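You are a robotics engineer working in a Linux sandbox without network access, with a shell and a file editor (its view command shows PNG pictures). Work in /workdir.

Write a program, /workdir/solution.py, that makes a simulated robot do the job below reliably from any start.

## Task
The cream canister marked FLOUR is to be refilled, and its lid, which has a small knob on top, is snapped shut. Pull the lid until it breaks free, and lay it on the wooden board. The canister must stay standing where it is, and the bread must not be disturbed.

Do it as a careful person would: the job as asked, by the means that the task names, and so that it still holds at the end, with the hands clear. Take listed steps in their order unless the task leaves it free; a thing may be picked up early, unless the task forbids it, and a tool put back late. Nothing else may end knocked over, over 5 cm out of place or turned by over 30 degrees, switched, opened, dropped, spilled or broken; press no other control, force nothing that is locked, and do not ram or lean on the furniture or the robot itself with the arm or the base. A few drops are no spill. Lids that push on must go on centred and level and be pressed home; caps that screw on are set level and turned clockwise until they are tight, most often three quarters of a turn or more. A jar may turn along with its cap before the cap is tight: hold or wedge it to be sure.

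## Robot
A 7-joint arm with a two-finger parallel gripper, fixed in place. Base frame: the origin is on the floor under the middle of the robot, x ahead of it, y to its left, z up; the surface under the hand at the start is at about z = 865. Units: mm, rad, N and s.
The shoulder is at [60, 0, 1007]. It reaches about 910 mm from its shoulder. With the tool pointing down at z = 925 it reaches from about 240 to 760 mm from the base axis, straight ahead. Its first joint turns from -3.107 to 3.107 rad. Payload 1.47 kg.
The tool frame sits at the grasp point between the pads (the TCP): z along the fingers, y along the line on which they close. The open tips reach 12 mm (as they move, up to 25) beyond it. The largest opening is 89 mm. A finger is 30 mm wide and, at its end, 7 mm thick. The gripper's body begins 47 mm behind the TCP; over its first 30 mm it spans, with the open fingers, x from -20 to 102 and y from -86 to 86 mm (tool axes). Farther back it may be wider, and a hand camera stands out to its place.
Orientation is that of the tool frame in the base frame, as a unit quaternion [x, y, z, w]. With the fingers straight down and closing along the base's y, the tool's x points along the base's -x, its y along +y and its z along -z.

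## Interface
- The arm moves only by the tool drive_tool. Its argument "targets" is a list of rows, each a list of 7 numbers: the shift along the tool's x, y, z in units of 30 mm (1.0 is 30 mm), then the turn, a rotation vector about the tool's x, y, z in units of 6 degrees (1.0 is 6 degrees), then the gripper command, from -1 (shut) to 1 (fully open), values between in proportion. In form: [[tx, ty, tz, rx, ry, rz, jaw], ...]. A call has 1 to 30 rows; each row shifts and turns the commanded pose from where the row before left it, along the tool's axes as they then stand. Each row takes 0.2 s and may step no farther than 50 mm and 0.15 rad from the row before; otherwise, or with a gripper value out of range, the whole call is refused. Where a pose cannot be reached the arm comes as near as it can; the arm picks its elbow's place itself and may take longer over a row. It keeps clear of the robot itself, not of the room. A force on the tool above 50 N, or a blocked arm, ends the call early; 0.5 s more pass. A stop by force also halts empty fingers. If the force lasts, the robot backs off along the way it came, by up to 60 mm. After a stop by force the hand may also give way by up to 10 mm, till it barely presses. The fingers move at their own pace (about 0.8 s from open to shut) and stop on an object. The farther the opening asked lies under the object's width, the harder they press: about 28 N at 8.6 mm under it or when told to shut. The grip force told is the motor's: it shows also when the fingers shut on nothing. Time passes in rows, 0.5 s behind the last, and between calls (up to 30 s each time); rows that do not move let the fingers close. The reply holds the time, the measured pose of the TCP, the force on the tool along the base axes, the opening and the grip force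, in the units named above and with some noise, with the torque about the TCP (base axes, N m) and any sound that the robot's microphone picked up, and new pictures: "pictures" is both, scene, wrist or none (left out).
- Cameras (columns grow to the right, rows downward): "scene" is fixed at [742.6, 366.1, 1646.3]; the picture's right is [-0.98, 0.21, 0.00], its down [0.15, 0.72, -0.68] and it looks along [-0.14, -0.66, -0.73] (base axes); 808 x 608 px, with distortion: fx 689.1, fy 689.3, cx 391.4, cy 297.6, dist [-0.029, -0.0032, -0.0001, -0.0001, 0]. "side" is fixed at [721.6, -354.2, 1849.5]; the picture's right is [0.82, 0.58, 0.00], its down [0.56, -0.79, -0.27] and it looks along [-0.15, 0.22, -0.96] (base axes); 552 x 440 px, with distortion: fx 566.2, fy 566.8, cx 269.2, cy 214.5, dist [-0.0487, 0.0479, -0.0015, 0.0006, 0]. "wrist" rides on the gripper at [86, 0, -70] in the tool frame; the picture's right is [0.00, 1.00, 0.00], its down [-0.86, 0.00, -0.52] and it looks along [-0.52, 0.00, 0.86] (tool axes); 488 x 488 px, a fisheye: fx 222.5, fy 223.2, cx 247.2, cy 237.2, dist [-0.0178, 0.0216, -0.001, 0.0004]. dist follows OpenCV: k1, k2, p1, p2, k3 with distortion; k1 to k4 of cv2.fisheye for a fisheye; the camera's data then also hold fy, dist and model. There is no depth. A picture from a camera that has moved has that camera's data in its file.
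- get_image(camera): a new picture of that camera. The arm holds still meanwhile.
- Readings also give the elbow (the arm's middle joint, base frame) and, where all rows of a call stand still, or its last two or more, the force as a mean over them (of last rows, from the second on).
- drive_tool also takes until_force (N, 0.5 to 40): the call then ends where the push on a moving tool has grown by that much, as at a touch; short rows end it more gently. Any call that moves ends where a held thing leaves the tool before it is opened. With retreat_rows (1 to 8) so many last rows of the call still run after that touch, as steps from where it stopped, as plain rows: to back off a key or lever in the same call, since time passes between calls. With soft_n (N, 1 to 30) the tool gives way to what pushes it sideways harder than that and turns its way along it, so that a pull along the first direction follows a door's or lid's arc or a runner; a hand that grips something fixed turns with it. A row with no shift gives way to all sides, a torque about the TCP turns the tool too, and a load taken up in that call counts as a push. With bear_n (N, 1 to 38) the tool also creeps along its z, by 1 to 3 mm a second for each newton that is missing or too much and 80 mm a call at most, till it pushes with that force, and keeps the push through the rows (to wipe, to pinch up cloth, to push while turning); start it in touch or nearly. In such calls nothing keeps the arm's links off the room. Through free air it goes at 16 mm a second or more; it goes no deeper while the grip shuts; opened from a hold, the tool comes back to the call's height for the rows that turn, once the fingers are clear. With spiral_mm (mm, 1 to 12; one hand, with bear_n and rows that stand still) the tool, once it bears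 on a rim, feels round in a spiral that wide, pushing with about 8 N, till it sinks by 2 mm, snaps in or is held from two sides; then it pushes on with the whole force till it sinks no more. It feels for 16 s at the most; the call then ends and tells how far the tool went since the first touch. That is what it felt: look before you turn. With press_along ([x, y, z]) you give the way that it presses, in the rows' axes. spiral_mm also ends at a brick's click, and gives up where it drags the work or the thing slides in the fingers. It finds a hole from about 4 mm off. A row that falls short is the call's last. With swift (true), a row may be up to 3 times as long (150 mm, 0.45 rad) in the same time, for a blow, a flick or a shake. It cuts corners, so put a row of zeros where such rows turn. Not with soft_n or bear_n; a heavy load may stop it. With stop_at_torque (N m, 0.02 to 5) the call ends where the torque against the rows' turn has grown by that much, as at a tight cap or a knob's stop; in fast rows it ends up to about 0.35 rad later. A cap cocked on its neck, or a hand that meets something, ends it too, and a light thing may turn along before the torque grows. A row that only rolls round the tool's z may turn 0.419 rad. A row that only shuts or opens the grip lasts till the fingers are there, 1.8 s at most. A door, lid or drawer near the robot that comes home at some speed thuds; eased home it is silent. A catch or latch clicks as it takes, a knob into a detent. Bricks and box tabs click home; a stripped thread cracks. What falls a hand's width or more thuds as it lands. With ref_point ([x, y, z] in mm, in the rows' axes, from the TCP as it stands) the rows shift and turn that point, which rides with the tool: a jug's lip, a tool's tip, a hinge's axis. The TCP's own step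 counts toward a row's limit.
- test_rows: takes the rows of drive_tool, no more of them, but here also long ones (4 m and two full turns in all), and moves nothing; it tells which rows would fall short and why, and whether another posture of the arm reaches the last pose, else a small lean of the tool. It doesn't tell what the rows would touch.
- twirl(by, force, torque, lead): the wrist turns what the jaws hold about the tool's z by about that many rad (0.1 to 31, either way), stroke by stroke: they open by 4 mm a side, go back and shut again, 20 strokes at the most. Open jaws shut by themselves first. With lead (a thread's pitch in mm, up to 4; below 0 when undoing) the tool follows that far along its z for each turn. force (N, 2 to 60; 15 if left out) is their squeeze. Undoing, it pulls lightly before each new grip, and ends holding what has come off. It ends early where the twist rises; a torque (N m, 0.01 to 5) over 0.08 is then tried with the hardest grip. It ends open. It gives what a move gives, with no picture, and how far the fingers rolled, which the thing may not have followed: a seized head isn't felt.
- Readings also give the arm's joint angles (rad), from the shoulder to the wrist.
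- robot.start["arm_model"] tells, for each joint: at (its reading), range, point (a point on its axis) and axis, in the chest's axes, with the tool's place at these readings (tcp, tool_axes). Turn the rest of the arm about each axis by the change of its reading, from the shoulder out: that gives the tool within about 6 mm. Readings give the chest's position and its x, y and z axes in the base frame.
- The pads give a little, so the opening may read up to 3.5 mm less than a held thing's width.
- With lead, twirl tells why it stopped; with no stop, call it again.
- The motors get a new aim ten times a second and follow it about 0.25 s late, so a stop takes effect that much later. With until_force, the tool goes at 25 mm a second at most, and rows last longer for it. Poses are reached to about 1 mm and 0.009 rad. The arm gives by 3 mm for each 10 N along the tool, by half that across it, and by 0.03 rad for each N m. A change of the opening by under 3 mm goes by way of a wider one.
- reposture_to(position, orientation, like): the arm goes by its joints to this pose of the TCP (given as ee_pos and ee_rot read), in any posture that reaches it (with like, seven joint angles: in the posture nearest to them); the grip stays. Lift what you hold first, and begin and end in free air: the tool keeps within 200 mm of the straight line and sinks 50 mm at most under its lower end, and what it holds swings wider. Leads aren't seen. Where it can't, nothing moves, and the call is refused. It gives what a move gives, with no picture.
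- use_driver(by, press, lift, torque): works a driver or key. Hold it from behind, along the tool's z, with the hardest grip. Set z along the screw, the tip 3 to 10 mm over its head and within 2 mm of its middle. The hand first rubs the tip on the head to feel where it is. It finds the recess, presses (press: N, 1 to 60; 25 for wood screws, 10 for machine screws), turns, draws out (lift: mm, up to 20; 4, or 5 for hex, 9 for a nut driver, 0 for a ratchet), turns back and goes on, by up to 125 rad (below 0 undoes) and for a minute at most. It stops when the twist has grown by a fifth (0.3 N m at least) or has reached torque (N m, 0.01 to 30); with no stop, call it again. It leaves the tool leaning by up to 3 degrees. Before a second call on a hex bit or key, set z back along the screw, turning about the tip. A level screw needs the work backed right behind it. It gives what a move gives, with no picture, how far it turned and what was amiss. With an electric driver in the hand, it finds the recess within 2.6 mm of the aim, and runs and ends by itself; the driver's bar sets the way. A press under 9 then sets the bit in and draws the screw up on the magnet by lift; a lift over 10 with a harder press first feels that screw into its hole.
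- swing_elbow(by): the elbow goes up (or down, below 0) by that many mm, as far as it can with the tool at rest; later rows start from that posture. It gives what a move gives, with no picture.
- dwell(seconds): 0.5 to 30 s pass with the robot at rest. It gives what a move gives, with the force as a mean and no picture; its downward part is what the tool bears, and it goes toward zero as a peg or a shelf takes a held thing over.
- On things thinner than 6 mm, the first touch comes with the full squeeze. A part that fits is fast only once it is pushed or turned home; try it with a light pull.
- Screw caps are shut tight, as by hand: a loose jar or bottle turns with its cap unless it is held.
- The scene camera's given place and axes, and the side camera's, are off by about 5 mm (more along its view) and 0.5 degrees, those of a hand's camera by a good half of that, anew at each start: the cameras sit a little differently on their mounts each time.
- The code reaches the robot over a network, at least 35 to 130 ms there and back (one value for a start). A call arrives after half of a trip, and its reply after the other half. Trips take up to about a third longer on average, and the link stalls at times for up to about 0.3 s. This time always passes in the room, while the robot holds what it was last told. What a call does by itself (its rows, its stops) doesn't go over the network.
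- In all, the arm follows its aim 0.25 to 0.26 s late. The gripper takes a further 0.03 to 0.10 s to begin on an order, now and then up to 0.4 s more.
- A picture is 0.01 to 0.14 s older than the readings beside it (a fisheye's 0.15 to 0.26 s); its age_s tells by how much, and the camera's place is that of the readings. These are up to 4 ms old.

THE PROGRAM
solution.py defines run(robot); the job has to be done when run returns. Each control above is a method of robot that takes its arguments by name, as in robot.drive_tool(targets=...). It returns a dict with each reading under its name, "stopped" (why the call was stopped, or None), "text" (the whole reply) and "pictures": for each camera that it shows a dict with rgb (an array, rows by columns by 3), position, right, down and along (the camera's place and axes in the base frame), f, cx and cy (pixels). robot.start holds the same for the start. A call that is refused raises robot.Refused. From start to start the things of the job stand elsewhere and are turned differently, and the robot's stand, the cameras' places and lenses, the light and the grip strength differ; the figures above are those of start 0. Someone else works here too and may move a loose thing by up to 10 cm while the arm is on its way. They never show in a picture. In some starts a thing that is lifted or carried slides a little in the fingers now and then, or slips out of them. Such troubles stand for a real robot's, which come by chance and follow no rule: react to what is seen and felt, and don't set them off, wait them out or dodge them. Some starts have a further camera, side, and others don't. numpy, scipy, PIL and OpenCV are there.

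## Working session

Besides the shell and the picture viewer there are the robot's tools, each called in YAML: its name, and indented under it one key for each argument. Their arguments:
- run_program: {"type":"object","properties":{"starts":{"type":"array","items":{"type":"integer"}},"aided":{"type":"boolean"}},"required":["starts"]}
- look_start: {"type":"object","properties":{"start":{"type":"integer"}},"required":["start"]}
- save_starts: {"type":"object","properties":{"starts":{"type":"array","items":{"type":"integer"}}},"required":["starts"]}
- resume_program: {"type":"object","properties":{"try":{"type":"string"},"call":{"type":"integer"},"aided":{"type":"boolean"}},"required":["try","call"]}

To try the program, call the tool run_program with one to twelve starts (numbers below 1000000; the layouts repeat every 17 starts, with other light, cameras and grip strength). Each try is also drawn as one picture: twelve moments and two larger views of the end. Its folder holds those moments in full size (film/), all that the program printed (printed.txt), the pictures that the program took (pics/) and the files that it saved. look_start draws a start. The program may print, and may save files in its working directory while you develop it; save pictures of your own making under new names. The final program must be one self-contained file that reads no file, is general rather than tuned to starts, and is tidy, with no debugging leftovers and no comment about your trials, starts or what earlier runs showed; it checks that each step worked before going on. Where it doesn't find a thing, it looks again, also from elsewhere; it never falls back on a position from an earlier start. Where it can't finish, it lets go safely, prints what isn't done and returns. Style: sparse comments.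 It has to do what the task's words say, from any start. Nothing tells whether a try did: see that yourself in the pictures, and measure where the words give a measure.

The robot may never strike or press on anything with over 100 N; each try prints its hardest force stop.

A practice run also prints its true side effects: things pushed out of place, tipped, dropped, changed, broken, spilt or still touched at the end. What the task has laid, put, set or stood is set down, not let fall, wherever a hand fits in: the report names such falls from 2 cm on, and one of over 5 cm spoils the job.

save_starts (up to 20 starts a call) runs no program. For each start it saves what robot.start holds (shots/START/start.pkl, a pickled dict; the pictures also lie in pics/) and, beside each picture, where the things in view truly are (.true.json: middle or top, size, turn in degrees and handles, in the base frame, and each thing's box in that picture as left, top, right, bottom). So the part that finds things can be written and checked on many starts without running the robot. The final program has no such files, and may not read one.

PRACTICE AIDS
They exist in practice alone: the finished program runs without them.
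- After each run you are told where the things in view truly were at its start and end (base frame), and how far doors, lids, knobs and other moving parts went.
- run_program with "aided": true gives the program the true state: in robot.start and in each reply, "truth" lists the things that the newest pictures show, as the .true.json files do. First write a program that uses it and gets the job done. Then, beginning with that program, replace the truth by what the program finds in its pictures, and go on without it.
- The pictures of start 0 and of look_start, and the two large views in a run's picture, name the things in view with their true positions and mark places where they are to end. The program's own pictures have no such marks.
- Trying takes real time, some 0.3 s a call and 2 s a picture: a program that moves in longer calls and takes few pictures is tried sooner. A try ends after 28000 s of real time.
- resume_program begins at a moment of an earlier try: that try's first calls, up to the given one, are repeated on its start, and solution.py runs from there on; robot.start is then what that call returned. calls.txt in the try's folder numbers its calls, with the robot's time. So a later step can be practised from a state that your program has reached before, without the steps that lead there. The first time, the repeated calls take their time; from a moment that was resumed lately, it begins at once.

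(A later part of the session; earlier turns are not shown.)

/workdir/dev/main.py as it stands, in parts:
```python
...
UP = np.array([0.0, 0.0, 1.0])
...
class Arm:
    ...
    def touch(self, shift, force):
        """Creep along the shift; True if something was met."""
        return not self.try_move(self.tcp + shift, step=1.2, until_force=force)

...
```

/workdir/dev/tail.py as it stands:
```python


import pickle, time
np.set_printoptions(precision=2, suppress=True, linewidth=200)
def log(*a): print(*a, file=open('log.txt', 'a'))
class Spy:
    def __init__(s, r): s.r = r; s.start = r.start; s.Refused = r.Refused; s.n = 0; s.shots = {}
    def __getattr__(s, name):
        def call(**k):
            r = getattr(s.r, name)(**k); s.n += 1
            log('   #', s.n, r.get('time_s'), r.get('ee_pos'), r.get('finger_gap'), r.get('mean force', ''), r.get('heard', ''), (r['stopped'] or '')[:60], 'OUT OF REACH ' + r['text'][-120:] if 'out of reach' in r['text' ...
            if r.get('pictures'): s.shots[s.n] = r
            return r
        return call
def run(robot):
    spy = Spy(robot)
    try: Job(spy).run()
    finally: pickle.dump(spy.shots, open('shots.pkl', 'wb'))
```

```bash
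cd /workdir/dev && cat build.sh && wc -l main.py && sed -n 1,520p main.py
```

```text
#!/bin/sh
cd /workdir/dev
if [ "$1" = final ]; then grep -v '^ *log(' main.py > ../solution.py; else cat main.py tail.py $1 > ../solution.py; fi
python3 -m py_compile ../solution.py
1047 main.py
"""Pull the lid off the flour canister and lay it on a free part of the wooden board.

Everything is found with the wrist camera. Lengths are in mm, angles in rad.
"""
from dataclasses import dataclass, replace
from itertools import product

import cv2
import numpy as np
from scipy import ndimage
from scipy.optimize import least_squares
from scipy.sparse import coo_matrix
from scipy.sparse.csgraph import dijkstra
from scipy.spatial.transform import Rotation

UP = np.array([0.0, 0.0, 1.0])
COUNTER_Z = 865.0
BOARD_Z = COUNTER_Z + 22
SLICE_Z = BOARD_Z + 13
ROLL_Z = BOARD_Z + 54
CANISTER_Z = COUNTER_Z + 135
CLUTTER_Z = COUNTER_Z + 200
BOARD_HALF = np.array([180.0, 125.0])
LID_RADIUS, CANISTER_RADIUS, ROLL_RADIUS = 56.0, 53.0, 44.0
DOME_HEIGHT, KNOB_HEIGHT, LID_HEIGHT = 27.5, 39.0, 44.0

# Round things, as (radius, height above their foot).
LID_SHAPE = [(55.4, 1), (55.4, 16), (52, 21), (45, 24)]
UPTURNED_SHAPE = [(radius, LID_HEIGHT - z) for radius, z in LID_SHAPE]
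KNOB_SHAPE = [(8.5, 35), (10.5, 39), (8.5, 42.5)]
ROLL_SHAPE = [(41, 6), (44, 18), (41, 30), (32, 43), (16, 52)]
CANISTER_SHAPE = [(52, 3), (53, 135)]

CAMERA_PLACE = np.array([86.0, 0.0, -70.0])  # in the tool frame

CELL = 2.5
GRID_ORIGIN = np.array([250.0, -750.0])
GRID = GRID_ORIGIN + CELL * np.stack(np.mgrid[:340, :520], axis=-1)


# ---------------------------------------------------------------- geometry

def at_height(xy, z):
    xy = np.asarray(xy, float)[..., :2]
    return np.concatenate([xy, np.broadcast_to(z, xy.shape[:-1])[..., None]], axis=-1)


def compass(angle):
    return np.stack([np.cos(angle), np.sin(angle)], axis=-1)


def circle(count):
    return compass(np.arange(count) * 2 * np.pi / count)


def turn_matrix(rotvec):
    return Rotation.from_rotvec(rotvec).as_matrix()


def revolve(shape):
    return np.vstack([at_height(radius * circle(96), z) for radius, z in shape])


def block(*ranges, spacing=16):
    axes = [np.linspace(a, b, int(np.ceil(abs(b - a) / spacing)) + 1) for a, b in ranges]
    return np.array(list(product(*axes)))


def fingertip(gap):
    """How far the fingers reach beyond the TCP at this opening."""
    return 25 - 13 * (max(gap, 0) / 89) ** 2.2


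def gripper_blocks(gap):
    half, tip = gap / 2, fingertip(gap)
    blocks = [block((-20, 26), (-62, 62), (-77, -47))]
    for side in ([1, 1, 1], [1, -1, 1]):
        blocks += [block((-15, 15), (half, half + 10), (tip - 40, tip)) * side,
                   block((-17, 17), (half - 4, half + 27), (tip - 62, tip - 32)) * side,
                   block((-14, 14), (half - 14, half + 42), (-75, tip - 55)) * side]
    return blocks


def lookup(grid, xy):
    index = np.rint((np.asarray(xy)[..., :2] - GRID_ORIGIN) / CELL).astype(int)
    index = np.clip(index, 0, np.array(grid.shape) - 1)
    return grid[index[..., 0], index[..., 1]]


def distance_to(mask):
    if not mask.any():
        return np.full(mask.shape, 1e4)
    return (ndimage.distance_transform_edt(~mask) - 0.5) * CELL


def distance_from(xy):
    return np.linalg.norm(GRID - xy[:2], axis=-1)


@dataclass
class Lid:
    foot: np.ndarray
    lean: np.ndarray
    upturned: bool = False

    @property
    def axes(self):
        return turn_matrix([*self.lean, 0])

    @property
    def top(self):
        """The middle of the knob or, if the lid is upturned, of its opening."""
        return self.foot + KNOB_HEIGHT * self.axes[:, 2]

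    @property
    def shape(self):
        return UPTURNED_SHAPE if self.upturned else LID_SHAPE

    def placed(self, points):
        return points @ self.axes.T + self.foot

    def leaning(self, lean):
        return Lid(self.top - KNOB_HEIGHT * turn_matrix([*lean, 0])[:, 2], lean, self.upturned)


@dataclass
class Board:
    centre: np.ndarray
    yaw: float

    def inset(self, xy):
        """Distance inside the nearest edge; negative off the board."""
        local = (np.asarray(xy)[..., :2] - self.centre) @ turn_matrix(self.yaw * UP)[:2, :2]
        return (BOARD_HALF - abs(local)).min(axis=-1)


# ---------------------------------------------------------------- seeing

class View:
    """A wrist picture as log colour ratios, which shadows hardly change."""

    def __init__(self, reply, mount=(0, 0, 0)):
        self.camera = camera = reply["pictures"]["wrist"]
        self.tcp = np.array(reply["ee_pos"], float)
        self.tool = Rotation.from_quat(reply["ee_rot"]).as_matrix()
        self.gap = reply["finger_gap"]
        self.eye = np.array(camera["position"], float) + self.tool @ mount
        self.axes = np.array([camera["right"], camera["down"], camera["along"]], float)
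        rgb = cv2.GaussianBlur(np.asarray(camera["rgb"], np.float32), (0, 0), 0.8)
        red, green, blue = np.log(rgb + 4).transpose(2, 0, 1)
        self.light = rgb.mean(axis=2)
        self.yellow = green - blue
        self.warm = red - blue
        self.pale = green - red
        self.cream = 3 * green - 2 * red - blue
        rows, cols = np.indices(self.light.shape)
        off_axis = np.hypot(cols - camera["cx"], rows - camera["cy"]) / camera["f"]
        self.clear = (off_axis < 1.09).astype(np.float32)
        for points in gripper_blocks(self.gap) + [block((0, 37), (-64, 64), (-110, -77))]:
            self.hide(points @ self.tool.T + self.tcp)

    def project(self, points):
        x, y, z = np.moveaxis((points - self.eye) @ self.axes.T, -1, 0)
        camera, radius = self.camera, np.hypot(x, y) + 1e-9
        angle = np.arctan2(radius, z)
        scale = angle * np.polyval([*camera["dist"][3::-1], 1], angle ** 2) / radius
        return np.stack([camera["f"] * x * scale + camera["cx"],
                         camera["fy"] * y * scale + camera["cy"]], axis=-1)

    def hide(self, points):
        hull = cv2.convexHull(np.rint(self.project(points)).astype(np.int32))
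        cv2.fillConvexPoly(self.clear, hull, 0)
        cv2.polylines(self.clear, [hull], True, 0, 5)

    def sample(self, image, points):
        return read_pixels(image, self.project(points))

    def sees(self, points):
        return self.sample(self.clear, points) > 0.99

    def slide(self, point, z):
        """The point at height z on the line of sight through the given one."""
        return self.eye + (point - self.eye) * (z - self.eye[2]) / (point[2] - self.eye[2])

    def pixels_per_mm(self, point):
        return self.camera["f"] / np.linalg.norm(point - self.eye)

    def silhouette(self, points, count=64):
        """Indices of the outline points of a convex body, and their normals in the picture."""
        normals = circle(count)
        return np.argmax(self.project(points) @ normals.T, axis=0), normals

    def edge_normals(self, points, along, outward):
        pixels = self.project(points)
        normals = (self.project(points + along) - pixels)[:, ::-1] * [1, -1]
        normals *= np.sign(np.sum(normals * (self.project(points + outward) - pixels), 1))[:, None]
        return normals / (np.linalg.norm(normals, axis=1, keepdims=True) + 1e-9)


def read_pixels(image, pixels):
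    flat = pixels.reshape(-1, 2)
    return ndimage.map_coordinates(image, flat.T[::-1], order=1).reshape(pixels.shape[:-1])


class Edges:
    """The steepest outward fall of an image near each of some expected outline points."""

    def __init__(self, view, image, points, normals, span, least):
        steps = np.arange(-np.ceil(span) - 2, np.ceil(span) + 2.1, 0.25)
        pixels = view.project(points)
        lines = pixels[:, None] + steps[:, None] * normals[:, None]
        values, clear = read_pixels(image, lines), read_pixels(view.clear, lines) > 0.99
        fall = (values[:, :-12] - values[:, 12:]) * (clear[:, :-12] & clear[:, 12:])
        fall = ndimage.gaussian_filter1d(fall, 2, axis=1)
        self.view, self.normals = view, normals
        self.pixels = pixels + steps[6:-6][fall.argmax(axis=1), None] * normals
        self.visible = clear[:, abs(steps) <= 2].all(axis=1)
        self.found = self.visible & (fall.max(axis=1) > least)

    def misfit(self, points):
        return np.sum((self.view.project(points) - self.pixels) * self.normals, 1) * self.found

    def support(self, points, tolerance=1.3):
        hits = self.found & (abs(self.misfit(points)) < tolerance)
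        return hits.sum() / max(self.visible.sum(), 0.5 * len(hits))


def robust_fit(misfit, guess, span):
    return least_squares(misfit, guess, loss="cauchy", f_scale=max(0.5, span / 5),
                         x_scale="jac", max_nfev=25).x


def find_mount(reply):
    """Offset of the wrist camera in tool axes, from the outlines of the open fingers."""
    view = View(reply)
    view.clear[:] = 1
    half, tip = view.gap / 2 + 0.8, fingertip(view.gap) - 1.5  # the corners are rounded
    lines = [((-12, half, tip), (12, half, tip), (0, -1, 1)),
             ((-15, half, tip - 25), (-15, half, tip - 3), (-1, -1, 0)),
             ((15, half + 2, tip), (15, half + 5, tip), (1, 0, 1)),
             ((15, half + 7, tip - 12), (15, half + 7, tip - 3), (1, 1, 0))]
    points, normals = [], []
    for line, side in product(lines, ([1, 1, 1], [1, -1, 1])):
        first, last, outward = (np.array(line) * side) @ view.tool.T
        points.append(np.linspace(first, last, 8) + view.tcp)
        normals.append(view.edge_normals(points[-1], (last - first) / 10, outward))
    points, normals = np.vstack(points), np.vstack(normals)
    darkness, mount = -view.light / np.median(view.light), np.zeros(3)
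    for span in (16, 8, 3, 3):
        edges = Edges(view, darkness, points - view.tool @ mount, normals, span, 0.1)
        mount = robust_fit(lambda m: np.r_[edges.misfit(points - view.tool @ m), m / 10],
                           mount, span)
    return mount if edges.support(points - view.tool @ mount) > 0.75 else None


def best_peaks(score, plane, least):
    peaks = np.argwhere((score == ndimage.maximum_filter(score, 15)) & (score > least))
    return [plane[tuple(p)] for p in sorted(peaks, key=lambda p: -score[tuple(p)])[:4]]


def knob_candidates(view):
    """Points on the lines of sight of small brown spots that have cream all round them."""
    plane = at_height(GRID, COUNTER_Z + 95)
    seen = view.sees(plane)
    cream = ndimage.gaussian_filter(view.sample(view.cream, plane), 1.2)
    rings = [[np.roll(cream, tuple(shift), (0, 1))
              for shift in np.rint(radius / CELL * circle(12)).astype(int)] for radius in (17, 26)]
    score = (np.sort(rings, axis=1)[:, 1].max(axis=0) - cream) * ndimage.minimum_filter(seen, 7)
    score[view.sample(view.warm, plane) < np.median(view.warm[view.clear > 0]) - 0.1] = 0
    return best_peaks(score, plane, 0.1)


def disc_candidates(view):
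    """The middles of cream patches of about the lid's size."""
    plane = at_height(GRID, COUNTER_Z + KNOB_HEIGHT)
    seen, cream = view.sees(plane), view.sample(view.cream, plane)
    pale = np.clip((cream - np.median(cream[seen])) / 0.12, 0, 1) * seen
    score = ndimage.gaussian_filter(pale, 30 / CELL) - ndimage.gaussian_filter(pale, 55 / CELL)
    return best_peaks(score, plane, 0.1)


def fit_lid(views, first, spans, stiffness):
    """Fit the outlines of rim and knob; stiffness holds the lean near its first value."""
    parts = [(revolve(first.shape), 72, 1, np.inf, 0.04)]  # points, count, sign, span, least fall
    if not first.upturned:
        parts.append((revolve(KNOB_SHAPE), 24, -1, 5, 0.08))

    def misfit(pose):
        trial = Lid(pose[:3], pose[3:])
        return np.concatenate([edges.misfit(trial.placed(points)) for points, edges in outlines]
                              + [stiffness * (trial.lean - first.lean)] * 8)

    lid = first
    for span in np.array(spans) * views[0].pixels_per_mm(lid.foot):
        outlines = []
        for view, (points, count, sign, widest, least) in product(views, parts):
            index, normals = view.silhouette(lid.placed(points), count)
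            outlines.append((points[index], Edges(view, sign * view.cream, lid.placed(points[index]),
                                                  normals, min(span, widest), least)))
        pose = robust_fit(misfit, np.r_[lid.foot, lid.lean], span)
        lid = Lid(pose[:3], pose[3:], lid.upturned)
    return lid, np.prod([edges.support(lid.placed(points), 1.3 if len(points) > 24 else 2)
                         for points, edges in outlines])


def best_lid(views, guesses, least, stiffness):
    fits = [fit_lid(views, guess, (16, 10, 5, 3), stiffness) for guess in guesses]
    log("fits", [(np.rint(f[0].top).astype(int).tolist(), round(float(f[1]), 2)) for f in fits if f[1] > 0.25])
    fits = [(lid, support) for lid, support in fits
            if support > least and COUNTER_Z - 30 < lid.foot[2] < CANISTER_Z + 40]
    return max(fits, key=lambda fit: fit[1])[0] if fits else None


def find_lid(view, least, stiffness):
    guesses = [Lid(view.slide(point, z + KNOB_HEIGHT) - KNOB_HEIGHT * UP, np.zeros(2))
               for point, z in product(knob_candidates(view), COUNTER_Z + np.array([10, 65, 120]))]
    return best_lid([view], guesses, least, stiffness)


def find_upturned_lid(views):
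    """It takes two views to tell which way the lid leans."""
    guesses = [Lid(point - KNOB_HEIGHT * UP, np.zeros(2), True).leaning(lean)
               for point, lean in product(disc_candidates(views[0]), 0.35 * circle(4))]
    return best_lid(views, guesses, 0.8 ** len(views), 0.1)


def board_edges(view, board, span):
    """The board's outline in its own axes, and the edges found near it."""
    axes = turn_matrix(board.yaw * UP)
    origin = at_height(board.centre, 0)
    points, normals = [], []
    for outward in at_height(np.rint(circle(4)), 0):
        along = np.cross(UP, outward)
        middle = outward * at_height(BOARD_HALF, 0)
        length = abs(along[:2]) @ BOARD_HALF - 15
        side_shows = (view.eye - origin - axes @ middle) @ axes @ outward > 0
        z = COUNTER_Z + 3 if side_shows else BOARD_Z - 3
        points.append(middle + z * UP + np.outer(np.arange(-length, length, 10), along))
        normals.append(view.edge_normals(points[-1] @ axes.T + origin, axes @ along, axes @ outward))
    points = np.vstack(points)
    return points, Edges(view, view.warm, points @ axes.T + origin, np.vstack(normals), span, 0.1)


def fit_board(view, board, spans):
    def posed(pose):
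        return points @ turn_matrix(pose[2] * UP).T + at_height(pose, 0)

    for span in np.array(spans) * view.pixels_per_mm(at_height(board.centre, BOARD_Z)):
        points, edges = board_edges(view, board, span)
        start = np.r_[board.centre, board.yaw]
        pose = robust_fit(lambda p: np.r_[edges.misfit(posed(p)), (p - start) / 10], start, span)
        board = Board(pose[:2], pose[2])
    return board, edges.support(posed(pose), 2)


def find_board(view):
    plane = at_height(GRID, BOARD_Z)[::2, ::2]
    seen, warm = view.sees(plane), view.sample(view.warm, plane)
    wood = np.clip((warm - np.median(warm[seen]) - 0.2) / 0.1, -1, 1) * seen
    patch = 2 * CELL * np.stack(np.mgrid[-50:51, -50:51], axis=-1)
    best, board = -np.inf, None
    for yaw in np.radians(np.arange(0, 180, 4)):
        inset = Board(np.zeros(2), yaw).inset(patch)
        kernel = (np.sign(inset) * (abs(inset) < 25)).astype(np.float32)
        score = cv2.filter2D(wood.astype(np.float32), -1, kernel)
        if score.max() > best:
            best = score.max()
            board = Board(plane[np.unravel_index(score.argmax(), score.shape)][:2], yaw)
    board, support = fit_board(view, board, (20, 8, 4))
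    return board if support > 0.6 else None


def outline_contrast(view, image, shape, feet):
    """For each foot position, how well a fall of the image traces a round thing's outline."""
    body = np.vstack([at_height(radius * circle(32), z) for radius, z in shape])
    normals = circle(32)
    pixels = view.project(feet[:, None] + body).astype(np.float32)
    index = np.argmax(pixels @ normals.T.astype(np.float32), axis=1)
    outline = np.take_along_axis(pixels, index[..., None], axis=1)
    inner, outer = outline - 2.5 * normals, outline + 2.5 * normals
    seen = (read_pixels(view.clear, inner) > 0.99) & (read_pixels(view.clear, outer) > 0.99)
    fall = np.clip((read_pixels(image, inner) - read_pixels(image, outer)) / 0.08, -1, 1)
    return (fall * seen).sum(axis=1) / np.maximum(seen.sum(axis=1), 20)


def find_round(view, image, shape, feet):
    """Position of an upright round thing that stands near one of the given feet."""
    contrast = outline_contrast(view, image, shape, feet)
    if contrast.max() < 0.5:
        return None
    foot, body = feet[contrast.argmax()], revolve(shape)
    for span in (4, 3):
        index, normals = view.silhouette(body + foot)
        outline = body[index] + foot
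        edges = Edges(view, image, outline, normals, span, 0.03)
        shift = robust_fit(lambda s: edges.misfit(outline + at_height(s, 0)), np.zeros(2), 8)
        foot = foot + at_height(shift, 0)
    return foot[:2]


def find_roll(view, board):
    places = GRID[::2, ::2][board.inset(GRID[::2, ::2]) > 0]
    return find_round(view, view.warm, ROLL_SHAPE, at_height(places, BOARD_Z))


def find_slice(view, board):
    """The grid cells that the slice of bread covers, crust included."""
    plane = at_height(GRID, SLICE_Z)
    inset, seen, cream = board.inset(GRID), view.sees(plane), view.sample(view.cream, plane)
    wood, crumb = np.percentile(cream[seen & (inset > 5)], [50, 96])
    if crumb - wood < 0.12:
        return None
    pale = ndimage.binary_opening(seen & (inset > -50) & (cream > 0.35 * wood + 0.65 * crumb),
                                  iterations=2)
    labels, count = ndimage.label(pale)
    areas = ndimage.sum(inset > 0, labels, np.arange(1, count + 1)) * CELL ** 2
    if not count or areas.max() < 3000:
        return None
    return distance_to(ndimage.binary_fill_holes(labels == areas.argmax() + 1)) < 4


def find_clutter(views):
    """The grid cells under large dark things, such as the toaster."""
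    plane = at_height(GRID, COUNTER_Z)
    covered = bare = np.zeros(GRID.shape[:2], bool)
    for view in views:
        seen = view.sees(plane)
        light, yellow = view.sample(view.light, plane), view.sample(view.yellow, plane)
        near = seen & (distance_from(view.eye) < 400)
        dark = (light < 0.7 * np.median(light[near])) & (yellow < np.median(yellow[near]) - 0.06)
        dark = ndimage.binary_opening(dark & seen, iterations=2)
        dark = ndimage.binary_closing(dark, iterations=12, border_value=1) & seen
        covered, bare = covered | dark, bare | (seen & ~dark)
    beyond_front_edge = np.maximum.accumulate(ndimage.binary_opening(bare, iterations=4), axis=0)
    return ndimage.binary_opening(covered & ~bare & beyond_front_edge, np.ones((15, 15)))


# ---------------------------------------------------------------- moving

class Setback(Exception):
    """A step did not work; the job goes on from a fresh look."""


def tool_frame(heading, tilt):
    """Fingers down, leaning out by tilt toward the heading, the camera on the upper side."""
    out = at_height(compass(heading), 0)
    x, z = out * np.cos(tilt) + UP * np.sin(tilt), out * np.sin(tilt) - UP * np.cos(tilt)
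    return np.stack([x, np.cross(z, x), z], axis=-1)


class Arm:
    UPPER_ARM, FOREARM, FOREARM_KINK, WRIST_BACK, WRIST_ASIDE = 297.7, 351.1, 0.223, 247.0, 76.0
    STRETCH, LEAST_BEND = 641.0, 0.19
    FULL_GAP, EMPTY_GAP = 89.0, 0.7
    SAFE_Z = CLUTTER_Z + 35

    def __init__(self, robot):
        self.robot, self.reply = robot, robot.start
        self.shoulder = (np.array(self.reply["chest position"], float)
                         + np.array(self.reply["arm_model"]["point"][0]) @ self.reply["chest axes"])
        self.tcp, self.tool = self.measured()
        self.gap = self.FULL_GAP

    def measured(self):
        return (np.array(self.reply["ee_pos"], float),
                Rotation.from_quat(self.reply["ee_rot"]).as_matrix())

    def bearing(self, point):
        return np.arctan2(point[..., 1] - self.shoulder[1], point[..., 0] - self.shoulder[0])

    def posture(self, tcp, tool):
        """Distance from shoulder to wrist, and the bend of the wrist, with the elbow up."""
        flange = tcp - self.WRIST_BACK * tool[..., 2] - self.shoulder
        along = np.sum(flange * tool[..., 2], axis=-1)
        across = np.linalg.norm(np.cross(flange, tool[..., 2]), axis=-1) - self.WRIST_ASIDE
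        span = np.hypot(along, across)
        cosine = (span ** 2 + self.FOREARM ** 2 - self.UPPER_ARM ** 2) / (2 * span * self.FOREARM)
        return span, np.arctan2(across, along) - np.arccos(np.minimum(cosine, 1)) - self.FOREARM_KINK

    def reaches(self, tcp, tool):
        """A straight elbow or wrist is singular: there the arm cannot hold the tool steady."""
        span, bend = self.posture(tcp, tool)
        return (span < self.STRETCH) & (bend > self.LEAST_BEND)

    def overhead(self, tcp, tool):
        """The nearest place in reach that is above everything on the counter."""
        point = at_height(tcp, max(tcp[2], self.SAFE_Z))
        for _ in range(40):
            if not self.reaches(point, tool):
                point[:2] -= 5 * compass(self.bearing(point))
        return point

    def holding(self):
        return self.gap == 0 and self.reply["finger_gap"] > self.EMPTY_GAP

    def follow(self, poses, rest=0, **options):
        """Drive through the poses, one row each; False if the arm stopped on the way."""
        poses = list(poses) + [poses[-1]] * rest
        for first in range(0, len(poses), 30):
            rows = []
            for tcp, tool in poses[first:first + 30]:
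                shift = self.tool.T @ (tcp - self.tcp) / 30
                turn = Rotation.from_matrix(self.tool.T @ tool).as_rotvec(degrees=True) / 6
                rows.append(np.r_[shift, turn, 2 * self.gap / self.FULL_GAP - 1].tolist())
                self.tcp, self.tool = tcp, tool
            try:
                self.reply = self.robot.drive_tool(targets=rows, **options)
            finally:
                arrived = self.confirm()
            if not arrived:
                return False
        return True

    def confirm(self):
        """Whether the arm is where it was sent; if not, go on from where it is."""
        tcp, tool = self.measured()
        twist = Rotation.from_matrix(self.tool.T @ tool).magnitude()
        short = self.reply["stopped"] or "out of reach" in self.reply["text"]
        if not short and np.linalg.norm(tcp - self.tcp) < 12 and twist < 0.06:
            return True
```

```bash
cd /workdir/dev && sed -n 520,1100p main.py
```

```text
            return True
        self.tcp = tcp
        if twist > 0.012:
            self.tool = tool
        return False

    def try_move(self, tcp, tool=None, step=35, **options):
        turn = Rotation.from_matrix(self.tool.T @ (self.tool if tool is None else tool)).as_rotvec()
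        count = int(max(np.linalg.norm(tcp - self.tcp) / step, np.linalg.norm(turn) / 0.12)) + 1
        return self.follow([(self.tcp + part * (tcp - self.tcp), self.tool @ turn_matrix(part * turn))
                            for part in np.arange(1, count + 1) / count], **options)

    def move(self, tcp, tool=None, **options):
        if not self.try_move(tcp, tool, **options):
            raise Setback(self.reply["stopped"] or "the arm did not get to its aim")

    def touch(self, shift, force):
        """Creep along the shift; True if something was met."""
        return not self.try_move(self.tcp + shift, step=1.2, until_force=force)

    def set_gap(self, gap):
        self.gap = gap
        self.try_move(self.tcp, rest=3)

    def load(self):
        return -self.reply.get("mean force", self.reply["force"])[2]

    def unfold(self, tcp, tool):
        """From any start posture to one with the elbow up and the last joint mid-range."""
        roll = -1.4 * np.sign(self.reply["joint angles"][6])
        self.try_move(tcp - [100, 0, 40], self.tool @ turn_matrix(roll * UP))
        try:
            self.reply = self.robot.reposture_to(
                position=tcp.tolist(), orientation=Rotation.from_matrix(tool).as_quat().tolist(),
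                like=[float(self.bearing(tcp)), 0.1, 0.0, 1.1, 0.0, 1.6, 0.0])
            self.tcp, self.tool = tcp, tool
            self.confirm()
        except self.robot.Refused:
            self.try_move(self.tcp, self.tool @ turn_matrix(-self.reply["joint angles"][6] * UP))


# ---------------------------------------------------------------- planning

KNOB_GAP, RIM_GAP = 36.0, 20.0
CARRY_CLEARANCE = 22.0
BREAD_CLEARANCE = 9.0
HAND = np.vstack(gripper_blocks(KNOB_GAP) + [
    block((-37, 37), (-64, 64), (-150, -77), spacing=37),       # body
    block((-62, -37), (-25, 25), (-128, -76), spacing=26),      # box on its back
    block((70, 106), (-18, 18), (-100, -58), spacing=42),       # camera
    block((-40, 40), (-40, 40), (-200, -170), spacing=40),      # flange
    block((-120, -40), (-65, 65), (-285, -205), spacing=45)])   # wrist


@dataclass
class Grip:
    """How the hand holds the lid: its tilt, and its swing off the line from the shoulder.

    Side 0 is the knob; -1 and 1 are the rim of an upturned lid, on either side of its middle.
    """
    arm: Arm
    tilt: float
    swing: float
    side: int

    def pose(self, foot, axes=np.eye(3)):
        """Tool pose that has the knob or rim as deep between the pads as the lid allows."""
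        from_side = np.interp(np.degrees(self.tilt), [0, 10, 20, 45], [15, 11, 9, 7.5])
        from_tip = (KNOB_HEIGHT - DOME_HEIGHT - from_side * np.sin(self.tilt)) / np.cos(self.tilt)
        tool = axes @ tool_frame(self.arm.bearing(foot) + self.swing, self.tilt)
        handle = (foot + (LID_HEIGHT + 1 if self.side else KNOB_HEIGHT) * axes[:, 2]
                  + self.side * (LID_RADIUS - 2) * tool[..., 1])
        return handle - tool @ [from_side - 15, 0, fingertip(21) - from_tip], tool

    @property
    def open_gap(self):
        return RIM_GAP if self.side else KNOB_GAP


class Scene:
    """What stands on the counter, as maps of heights and distances."""

    def __init__(self, board, roll, slice_cells, canister, clutter):
        self.board, self.roll, self.slice_cells = board, roll, slice_cells
        self.canister, self.clutter = canister, clutter
        self.inset = board.inset(GRID)
        things = [(distance_to(self.inset > 0), BOARD_Z, 5),
                  (distance_to(slice_cells), SLICE_Z, 5),
                  (distance_from(roll) - ROLL_RADIUS, ROLL_Z, 6),
                  (distance_from(canister) - CANISTER_RADIUS, CANISTER_Z, 14),
                  (distance_to(clutter), CLUTTER_Z, 10)]
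        self.bread_gap = np.minimum(things[1][0], things[2][0]) - LID_RADIUS
        self.tall_gap = np.min([distance for distance, _, _ in things[2:]], axis=0) - LID_RADIUS
        self.heights, self.under_lid = (
            np.max([np.where(distance < radius + margin, top, COUNTER_Z)
                    for distance, top, margin in things], axis=0) for radius in (0, LID_RADIUS))

    def hand_clearance(self, tcp, tool):
        points = tcp[..., None, :] + HAND @ np.swapaxes(tool, -1, -2)
        return (points[..., 2] - lookup(self.heights, points)).min(axis=-1)

    def pick_grip(self, arm, lid, tilt):
        swings = np.radians(sorted(range(-90, 91, 15), key=abs))
        for swing, side in product(swings, (-1, 1) if lid.upturned else (0,)):
            grip = Grip(arm, tilt, swing, side)
            tcp, tool = grip.pose(lid.foot, lid.axes)
            way_in = np.linspace(tcp, arm.overhead(tcp, tool), 6)
            lift = self.carry_height(grip, lid.foot) + 5
            if (arm.reaches(np.vstack([way_in, tcp + 25 * lid.axes[:, 2]]), tool).all()
                    and arm.reaches(*grip.pose(at_height(lid.foot, lift)))
                    and self.hand_clearance(way_in, tool).min() > 6):
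                return grip
        return None

    def spots(self, arm, on_board):
        """Places for the lid's foot and their merits; off the board, places to take a new grip."""
        if on_board:
            free = (self.under_lid == BOARD_Z) & (self.inset > 22) & (self.bread_gap > 6)
            merit = (np.minimum(self.inset, LID_RADIUS + 10) + 0.1 * np.minimum(self.bread_gap, 40)
                     + 2 * np.minimum(self.bread_gap, BREAD_CLEARANCE))
        else:
            free = (self.under_lid == COUNTER_Z) & (self.tall_gap > 60) & (abs(self.inset + 85) < 5)
            merit = -abs(distance_from(arm.shoulder) - 580) / 10
        return at_height(GRID[free], self.under_lid[free]), merit[free]

    def best_spot(self, held, on_board=True):
        """(merit, grip, foot) of the best place that this grip can lay the lid on, or None."""
        arm = held.arm
        feet, merits = self.spots(arm, on_board)
        options = []
        for swing in np.radians([0, -15, 15, -30, 30]):
            grip = replace(held, swing=swing)
            tcp, tool = grip.pose(feet)
            usable = (arm.reaches(tcp, tool) & arm.reaches(tcp + (CARRY_CLEARANCE + 18) * UP, tool)
                      & (self.hand_clearance(tcp, tool) > 6))
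            if usable.any():
                best = np.argmax(np.where(usable, merits, -np.inf))
                options.append((merits[best] - 6 * grip.tilt - 4 * abs(swing), grip, feet[best]))
        return max(options, key=lambda option: option[0], default=None)

    def choose_grip(self, arm, lid):
        """The grip, as upright as may be, that serves both to take the lid and to lay it down."""
        options = []
        for tilt in np.radians(np.arange(0, 61, 5)):
            grip = self.pick_grip(arm, lid, tilt)
            if grip:
                spot = self.best_spot(grip)
                options.append(((spot[0] if spot else -tilt) - 4 * abs(grip.swing), grip))
        return max(options, key=lambda option: option[0])[1] if options else None

    def carry_height(self, grip, xy):
        for_hand = 12 - self.hand_clearance(*grip.pose(at_height(xy, 0)))
        for_lid = np.maximum(lookup(self.under_lid, xy), BOARD_Z) + CARRY_CLEARANCE
        height = np.maximum(for_hand, for_lid)
        for _ in range(15):
            bend = grip.arm.posture(*grip.pose(at_height(xy, height)))[1]
            height = height + 8 * (bend <= Arm.LEAST_BEND)
        return height

    def route(self, grip, start, goal):
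        """A way for the lid's foot that goes round things, most of all the bread, where it can."""
        cells = GRID[::2, ::2]
        height = np.array([self.carry_height(grip, row) for row in cells])
        cost = (1 + (height - BOARD_Z - CARRY_CLEARANCE) / 20
                + np.clip(-self.bread_gap[::2, ::2] / 5 + 2, 0, 6)
                + np.clip(3 - self.tall_gap[::2, ::2] / 12, 0, 3)
                + 200 * ~grip.arm.reaches(*grip.pose(at_height(cells, height))))
        track = np.vstack([start[:2], cheapest_track(cells, cost, start, goal), goal[:2]])
        track[1:-1] = ndimage.gaussian_filter1d(track, 1.5, axis=0, mode="nearest")[1:-1]
        height = self.carry_height(grip, track)
        height[0] = max(height[0], start[2])
        run = path_lengths(track)
        height = np.max(height - 3 * abs(run[:, None] - run), axis=1)
        path = np.vstack([start, at_height(track, height), goal + CARRY_CLEARANCE * UP])
        run = path_lengths(path)
        pace = np.ones(int(run[-1] / 14) + 4)
        pace[[0, 1, -2, -1]] = 0.3, 0.7, 0.6, 0.25
        stops = np.cumsum(pace) / pace.sum() * run[-1]
        return np.stack([np.interp(stops, run, column) for column in path.T], axis=-1)

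    def still_matches(self, view):
        """False if the picture shows that the board or the bread is no longer in its place."""
        view.hide(revolve(CANISTER_SHAPE) + at_height(self.canister, COUNTER_Z))
        scale = view.pixels_per_mm(at_height(self.roll, BOARD_Z))
        roll = revolve(ROLL_SHAPE) + at_height(self.roll, BOARD_Z)
        index, normals = view.silhouette(roll)
        roll_edges = Edges(view, view.warm, roll[index], normals, 4 * scale, 0.03)
        view.hide(roll)
        crumb = at_height(GRID[ndimage.binary_erosion(self.slice_cells, iterations=4)], SLICE_Z)
        wood = at_height(GRID[(self.inset > 10) & ~self.slice_cells], BOARD_Z)
        crumb, wood = (view.sample(view.pale, points[view.sees(points)]) for points in (crumb, wood))
        view.hide(at_height(GRID[self.slice_cells], SLICE_Z))
        rim_edges = board_edges(view, self.board, 5 * scale)[1]
        shares = [edges.found.sum() / edges.visible.sum() if edges.visible.sum() >= 24 else 1
                  for edges in (roll_edges, rim_edges)]
        shares.append(np.mean(crumb > np.median(wood) + 0.08) if min(len(crumb), len(wood)) > 200 else 1)
        log("match", np.round(shares, 2), roll_edges.visible.sum(), rim_edges.visible.sum(), len(crumb))
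        return shares[0] > 0.5 and shares[1] > 0.7 and shares[2] > 0.85


def path_lengths(path):
    return np.r_[0, np.cumsum(np.linalg.norm(np.diff(path, axis=0), axis=1))]


def cheapest_track(cells, cost, start, goal):
    index = np.arange(cost.size).reshape(cost.shape)
    places, cost = cells.reshape(-1, 2), cost.ravel()
    strides = [(0, 1), (1, 0), (1, 1), (1, -1), (1, 2), (2, 1), (1, -2), (2, -1)]
    tails = np.tile(index[2:-2, 2:-2].ravel(), len(strides))
    heads = np.concatenate([np.roll(index, stride, (0, 1))[2:-2, 2:-2].ravel() for stride in strides])
    weights = np.linalg.norm(places[heads] - places[tails], axis=1) * (cost[heads] + cost[tails])
    first, last = (np.linalg.norm(places - end[:2], axis=1).argmin() for end in (start, goal))
    graph = coo_matrix((weights, (tails, heads)), shape=(cost.size, cost.size))
    toward_goal = dijkstra(graph, directed=False, indices=last, return_predecessors=True)[1]
    track = [first]
    while toward_goal[track[-1]] >= 0:
        track.append(toward_goal[track[-1]])
    return places[track]


# ---------------------------------------------------------------- the job

class NotSeen(Exception):
    """The named thing does not show from this viewpoint."""


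def required(thing, name):
    if thing is None:
        raise NotSeen(name)
    return thing


def first_sighting(search, places):
    """The result of the search from the first place where it sees all that it needs."""
    missing = None
    for place in places:
        try:
            return search(place)
        except NotSeen as error:
            missing = error
            log("not seen", error)
    raise Setback(f"{missing} could not be found")


class Job:
    ROUNDS = 8
    LOOKOUTS = [(-15, 590), (-35, 540), (10, 600), (-22, 400), (-22, 720)]  # bearing, distance

    def __init__(self, robot):
        self.robot, self.arm = robot, Arm(robot)
        self.mount = self.scene = self.grip = self.canister = self.spot = None
        self.opened = False

    def run(self):
        self.arm.unfold(*self.viewpoint(self.lookouts()[0], COUNTER_Z + 510, 15))
        problem = None
        for _ in range(self.ROUNDS):
            try:
                if self.work():
                    print("Done: the lid lies on the board, clear of the bread.")
                    return
                problem = "the lid was not seen to lie well on the board"
            except (Setback, self.robot.Refused) as setback:
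                problem = str(setback)
                print("Setback:", problem)
                self.back_off()
        self.give_up(problem)

    def work(self):
        """Look, and do what is left; True if nothing is."""
        if not self.arm.holding():
            lid = self.survey()
            if self.lies_well(lid):
                return True
            self.take(lid)
        self.lay_down(self.carry())
        return False

    def lies_well(self, lid):
        if self.spot is None or abs(lid.foot[2] - BOARD_Z) > 12:
            return False
        inset, bread_gap = self.scene.board.inset(lid.top), lookup(self.scene.bread_gap, lid.foot)
        if lid.upturned:  # it rests aslant on its knob
            return inset > 22 and bread_gap > -5
        return (np.linalg.norm(lid.lean) < 0.1 and bread_gap > 1.5
                and inset > max(18, self.scene.board.inset(self.spot) - 8))

    def back_off(self):
        arm = self.arm
        arm.try_move(arm.tcp, rest=3)
        if arm.gap == 0 and not arm.holding():
            arm.set_gap(self.grip.open_gap)
        arm.try_move(arm.tcp + 25 * UP, step=12)
        arm.try_move(arm.overhead(arm.tcp, arm.tool), step=25)

    def give_up(self, problem):
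        if self.arm.holding():
            self.arm.try_move(self.arm.tcp + (COUNTER_Z - 5 - self.held_foot()[2]) * UP,
                              step=4, until_force=3)
            self.arm.set_gap(self.grip.open_gap)
            self.back_off()
        left = "laying the lid on the board" if self.opened else "pulling the lid off, laying it down"
        print(f"Not done: {left} ({problem}).")

    # Looking

    def lookouts(self):
        return [at_height(self.arm.shoulder[:2] + distance * compass(np.radians(bearing)), COUNTER_Z)
                for bearing, distance in self.LOOKOUTS]

    def viewpoint(self, point, eye_z, lean):
        """A tool pose with the camera as nearly above the point as the arm allows."""
        heading = self.arm.bearing(point)
        for back in range(0, 600, 10):
            tool = tool_frame(heading, np.radians(lean) + np.arctan2(back, eye_z - point[2]))
            tcp = at_height(point[:2] - back * compass(heading), eye_z) - tool @ CAMERA_PLACE
            if self.arm.reaches(tcp, tool):
                return tcp, tool
        raise Setback("there is no place to look from")

    def look(self, pose=None):
        arm = self.arm
        if pose:
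            if not arm.holding():
                arm.gap = arm.FULL_GAP
            arm.move(*pose, step=20 if arm.holding() else 35)
        arm.move(arm.tcp, rest=1, pictures="wrist")
        if self.mount is None and arm.gap == arm.FULL_GAP:
            self.mount = find_mount(arm.reply)
            log("mount", self.mount)
        view = View(arm.reply, np.zeros(3) if self.mount is None else self.mount)
        if arm.holding():
            view.hide(self.in_hand(revolve([(LID_RADIUS + 7, 0), (LID_RADIUS, LID_HEIGHT)])))
        return view

    def look_at_board(self, centre):
        lean = -8 if self.arm.holding() else 10  # a held lid covers the middle of the picture
        return self.look(self.viewpoint(at_height(centre, BOARD_Z), BOARD_Z + 350, lean))

    def survey(self):
        """Find everything anew; gives the lid."""
        return first_sighting(self.survey_from, self.lookouts())

    def survey_from(self, lookout):
        wide = self.look(self.viewpoint(lookout, COUNTER_Z + 510, 15))
        lid = find_lid(wide, 0.3, 2)
        if lid is None and self.opened:
            lid = find_upturned_lid([wide])
        required(lid, "the lid")
        close = self.look_at_board(required(find_board(wide), "the board").centre)
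        log("rough", lid)
        lid = self.inspect(lid)
        for view in (wide, close):
            view.hide(lid.placed(1.04 * revolve(lid.shape)))
        if self.opened:
            self.check_canister(wide)
        else:
            self.canister = lid.foot[:2]
        self.map_scene(close, find_clutter([wide, close]))
        log("lid", lid)
        return lid

    def map_scene(self, view, clutter):
        view.hide(revolve(CANISTER_SHAPE) + at_height(self.canister, COUNTER_Z))
        board = required(find_board(view), "the board")
        self.scene = Scene(board, required(find_roll(view, board), "the roll"),
                           required(find_slice(view, board), "the slice of bread"),
                           self.canister, clutter)
        log("scene", board, self.scene.roll, GRID[self.scene.slice_cells].mean(axis=0), self.scene.slice_cells.sum(), self.canister)

    def remap(self):
        """Find the board and the bread anew, with the lid in the hand."""
        arm, old = self.arm, self.scene
        start = arm.overhead(at_height(arm.tcp, Arm.SAFE_Z + 30), arm.tool), arm.tool
        self.back_off()
        arm.move(*start, step=15)
        first_sighting(lambda centre: self.map_scene(self.look_at_board(centre), old.clutter),
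                       old.board.centre + [(0, 0), (0, -90), (0, 90), (-90, 0), (90, 0)])
        arm.move(*start, step=20)

    def inspect(self, lid):
        for _ in range(3):
            aim = lid.top
            eye_z = max(aim[2] + 175, Arm.SAFE_Z + 105)
            if lid.upturned:
                lid = find_upturned_lid([self.look(self.viewpoint(aim + [0, aside, 0], eye_z, 25))
                                         for aside in (-70, 70)])
            else:
                lid = find_lid(self.look(self.viewpoint(aim, eye_z, 25)), 0.45, 0.3)
            if np.linalg.norm((required(lid, "the lid").top - aim)[:2]) < 25:
                break
        return lid

    def check_canister(self, view):
        places = GRID[::2, ::2][distance_from(self.canister)[::2, ::2] < 115]
        found = find_round(view, view.pale, CANISTER_SHAPE, at_height(places, COUNTER_Z))
        log("canister", found, self.canister)
        if found is not None and np.linalg.norm(found - self.canister) > 10:
            print("The canister no longer stands where it was opened.")
            self.canister = found

    # Handling

    def in_hand(self, points):
        """Where these points of the held lid are now."""
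        tcp, tool = self.grip.pose(np.zeros(3))
        return self.arm.tcp + (points - tcp) @ tool @ self.arm.tool.T

    def held_foot(self):
        """Where the held lid's foot is once the lid is level."""
        return self.in_hand(KNOB_HEIGHT * UP) - KNOB_HEIGHT * UP

    def plan_grip(self, lid):
        """Choose the grip; gives the lid with as much of its lean as the hand is to follow."""
        out = compass(self.arm.bearing(lid.foot))
        lean = lid.lean * (np.linalg.norm(lid.lean) > 0.06)
        for followed in [lean] if lid.upturned else [lean, (lean @ out) * out]:
            grip = self.scene.choose_grip(self.arm, lid.leaning(followed))
            if grip:
                self.grip = grip
                log("grip", np.degrees([grip.tilt, grip.swing]), grip.side, followed)
                return lid.leaning(followed)
        raise Setback("the hand cannot get at the lid")

    def take(self, lid):
        arm, self.spot = self.arm, None
        lid = self.plan_grip(lid)
        (tcp, tool), normal = self.grip.pose(lid.foot, lid.axes), lid.axes[:, 2]
        arm.gap = self.grip.open_gap
        arm.move(arm.overhead(tcp + 25 * normal, tool), tool)
        arm.move(tcp + 25 * normal, step=20)
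        if lid.upturned:
            arm.move(tcp + 4 * normal, step=3, until_force=3)
            arm.touch(-6 * normal, 2)
            self.close_on("rim", Arm.EMPTY_GAP, 10)
        else:
            self.straddle_knob(lid, tcp)
            self.close_on("knob", 17, 25)
        if not self.opened:
            self.pull_free()
        lift = max(self.scene.carry_height(self.grip, lid.foot), lid.foot[2] + CARRY_CLEARANCE)
        arm.move(arm.tcp + (lift - self.held_foot()[2]) * UP, step=6)
        arm.move(*self.grip.pose(at_height(lid.top, lift)), step=6)

    def straddle_knob(self, lid, tcp):
        arm, normal = self.arm, lid.axes[:, 2]
        view = self.look()
        nearby = lid.top - KNOB_HEIGHT * UP + block((-8, 8), (-8, 8), (0, 0), spacing=1)
        knob = find_round(view, view.warm, KNOB_SHAPE, nearby)
        log("knob", knob, lid.top)
        if knob is None or np.linalg.norm(at_height(knob - lid.top[:2], 0) @ arm.tool / [2, 1, 2]) > 4:
            raise Setback("the knob is no longer under the hand")
        arm.move(tcp + 8 * normal, step=5, until_force=4)
        if not arm.touch(-18 * normal, 2.5):
            raise Setback("the fingertips did not meet the lid")
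        log("touch", (arm.tcp - tcp) @ normal)
        arm.gap = 25
        arm.move(arm.tcp + 1.2 * normal)

    def close_on(self, part, thinnest, thickest):
        self.arm.set_gap(0)
        if not thinnest < self.arm.reply["finger_gap"] < thickest:
            self.arm.set_gap(self.grip.open_gap)
            raise Setback(f"the fingers did not close on the lid's {part}")

    def pull_free(self):
        """Pull straight up, more sharply each time if the canister comes along."""
        arm, seat = self.arm, self.arm.tcp
        for step in (1, 4, 10):
            arm.move(seat + 8 * UP, step=step, rest=5)
            if "pop" in str(arm.reply.get("heard")) or arm.load() < 1.3:
                self.opened = True
                return
            arm.move(seat, step=1)
        arm.set_gap(KNOB_GAP)
        raise Setback("the lid did not break free")

    def carry(self):
        """Bring the lid above a free place, which it gives."""
        for watchful in (True, False):
            option = self.scene.best_spot(self.grip) or self.scene.best_spot(self.grip, False)
            if not option:
                raise Setback("no free place for the lid is in reach")
            _, grip, spot = option
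            log("spot", spot, np.degrees(grip.swing), self.scene.board.inset(spot), lookup(self.scene.bread_gap, spot))
            self.swing_to(grip)
            if self.travel(self.scene.route(grip, self.held_foot(), spot), watchful):
                return spot
            self.remap()

    def swing_to(self, grip):
        if grip.swing != self.grip.swing:
            foot = self.held_foot()
            foot[2] = max(foot[2], *(self.scene.carry_height(replace(grip, swing=swing), foot)
                                     for swing in np.linspace(self.grip.swing, grip.swing, 9)))
            self.arm.move(*self.grip.pose(foot), step=12)
            self.arm.move(*grip.pose(foot))
        self.grip = grip

    def travel(self, route, watchful):
        """Follow the route; False if a look on the way shows that something has been moved."""
        log("route", np.rint(route[::4]).astype(int).tolist())
        for leg in np.array_split(route, len(route) // 22 + 1):
            if watchful and not self.scene.still_matches(self.look()):
                return False
            if not self.arm.follow([self.grip.pose(foot) for foot in leg]) or not self.arm.holding():
                raise Setback("the arm stopped on its way" if self.arm.holding()
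                              else "the lid slipped out of the fingers")
        return not watchful or self.scene.still_matches(self.look())

    def lay_down(self, spot):
        arm = self.arm
        tcp = self.grip.pose(spot)[0]
        if not arm.touch(tcp - 6 * UP - arm.tcp, 2.5):
            raise Setback("the lid met nothing to lie on")
        log("down", arm.tcp - tcp)
        if arm.holding() and arm.tcp[2] > tcp[2] + 2:
            arm.touch(tcp - 2 * UP - arm.tcp, 7)  # levels a lid that has turned in the fingers
            log("down", arm.tcp - tcp)
        if not arm.holding():
            raise Setback("the lid slipped out of the fingers")
        arm.set_gap(self.grip.open_gap)
        self.spot = spot
        self.back_off()


def run(robot):
    Job(robot).run()
```

```bash
cd /workdir/dev && python3 - <<'E'
s=open('main.py').read()
s=s.replace("if not arm.touch(tcp - 6 * UP - arm.tcp, 2.5):","if not arm.touch(tcp - 12 * UP - arm.tcp, 2.5):")
open('main.py','w').write(s)
E
./build.sh final; grep -n "log(" ../solution.py; python3 -m pyflakes ../solution.py 2>&1 | head; 
python3 - <<'E'
import ast,re,collections
src=open('/workdir/solution.py').read()
t=ast.parse(src)
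names=collections.Counter(re.findall(r'[A-Za-z_][A-Za-z_0-9]*',src))
defs=set()
for n in ast.walk(t):
    if isinstance(n,(ast.FunctionDef,ast.ClassDef)): defs.add(n.name)
    if isinstance(n,ast.Name) and isinstance(n.ctx,ast.Store): defs.add(n.id)
    if isinstance(n,ast.Attribute) and isinstance(n.ctx,ast.Store): defs.add(n.attr)
    if isinstance(n,(ast.Import,ast.ImportFrom)):
        for a in n.names: defs.add(a.asname or a.name)
print([d for d in defs if names[d]<2])
print(max(len(l) for l in src.splitlines()), len(src.splitlines()))
E
grep -n "#" ../solution.py
```

```text
150:        red, green, blue = np.log(rgb + 4).transpose(2, 0, 1)
python3.13: No module named pyflakes
[]
105 1032
27:# Round things, as (radius, height above their foot).
34:CAMERA_PLACE = np.array([86.0, 0.0, -70.0])  # in the tool frame
41:# ---------------------------------------------------------------- geometry
137:# ---------------------------------------------------------------- seeing
237:    half, tip = view.gap / 2 + 0.8, fingertip(view.gap) - 1.5  # the corners are rounded
284:    parts = [(revolve(first.shape), 72, 1, np.inf, 0.04)]  # points, count, sign, span, least fall
437:# ---------------------------------------------------------------- moving
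560:# ---------------------------------------------------------------- planning
566:    block((-37, 37), (-64, 64), (-150, -77), spacing=37),       # body
567:    block((-62, -37), (-25, 25), (-128, -76), spacing=26),      # box on its back
568:    block((70, 106), (-18, 18), (-100, -58), spacing=42),       # camera
569:    block((-40, 40), (-40, 40), (-200, -170), spacing=40),      # flange
570:    block((-120, -40), (-65, 65), (-285, -205), spacing=45)])   # wrist
738:# ---------------------------------------------------------------- the job
763:    LOOKOUTS = [(-15, 590), (-35, 540), (10, 600), (-22, 400), (-22, 720)]  # bearing, distance
799:        if lid.upturned:  # it rests aslant on its knob
821:    # Looking
852:        lean = -8 if self.arm.holding() else 10  # a held lid covers the middle of the picture
913:    # Handling
1023:            arm.touch(tcp - 2 * UP - arm.tcp, 7)  # levels a lid that has turned in the fingers
```

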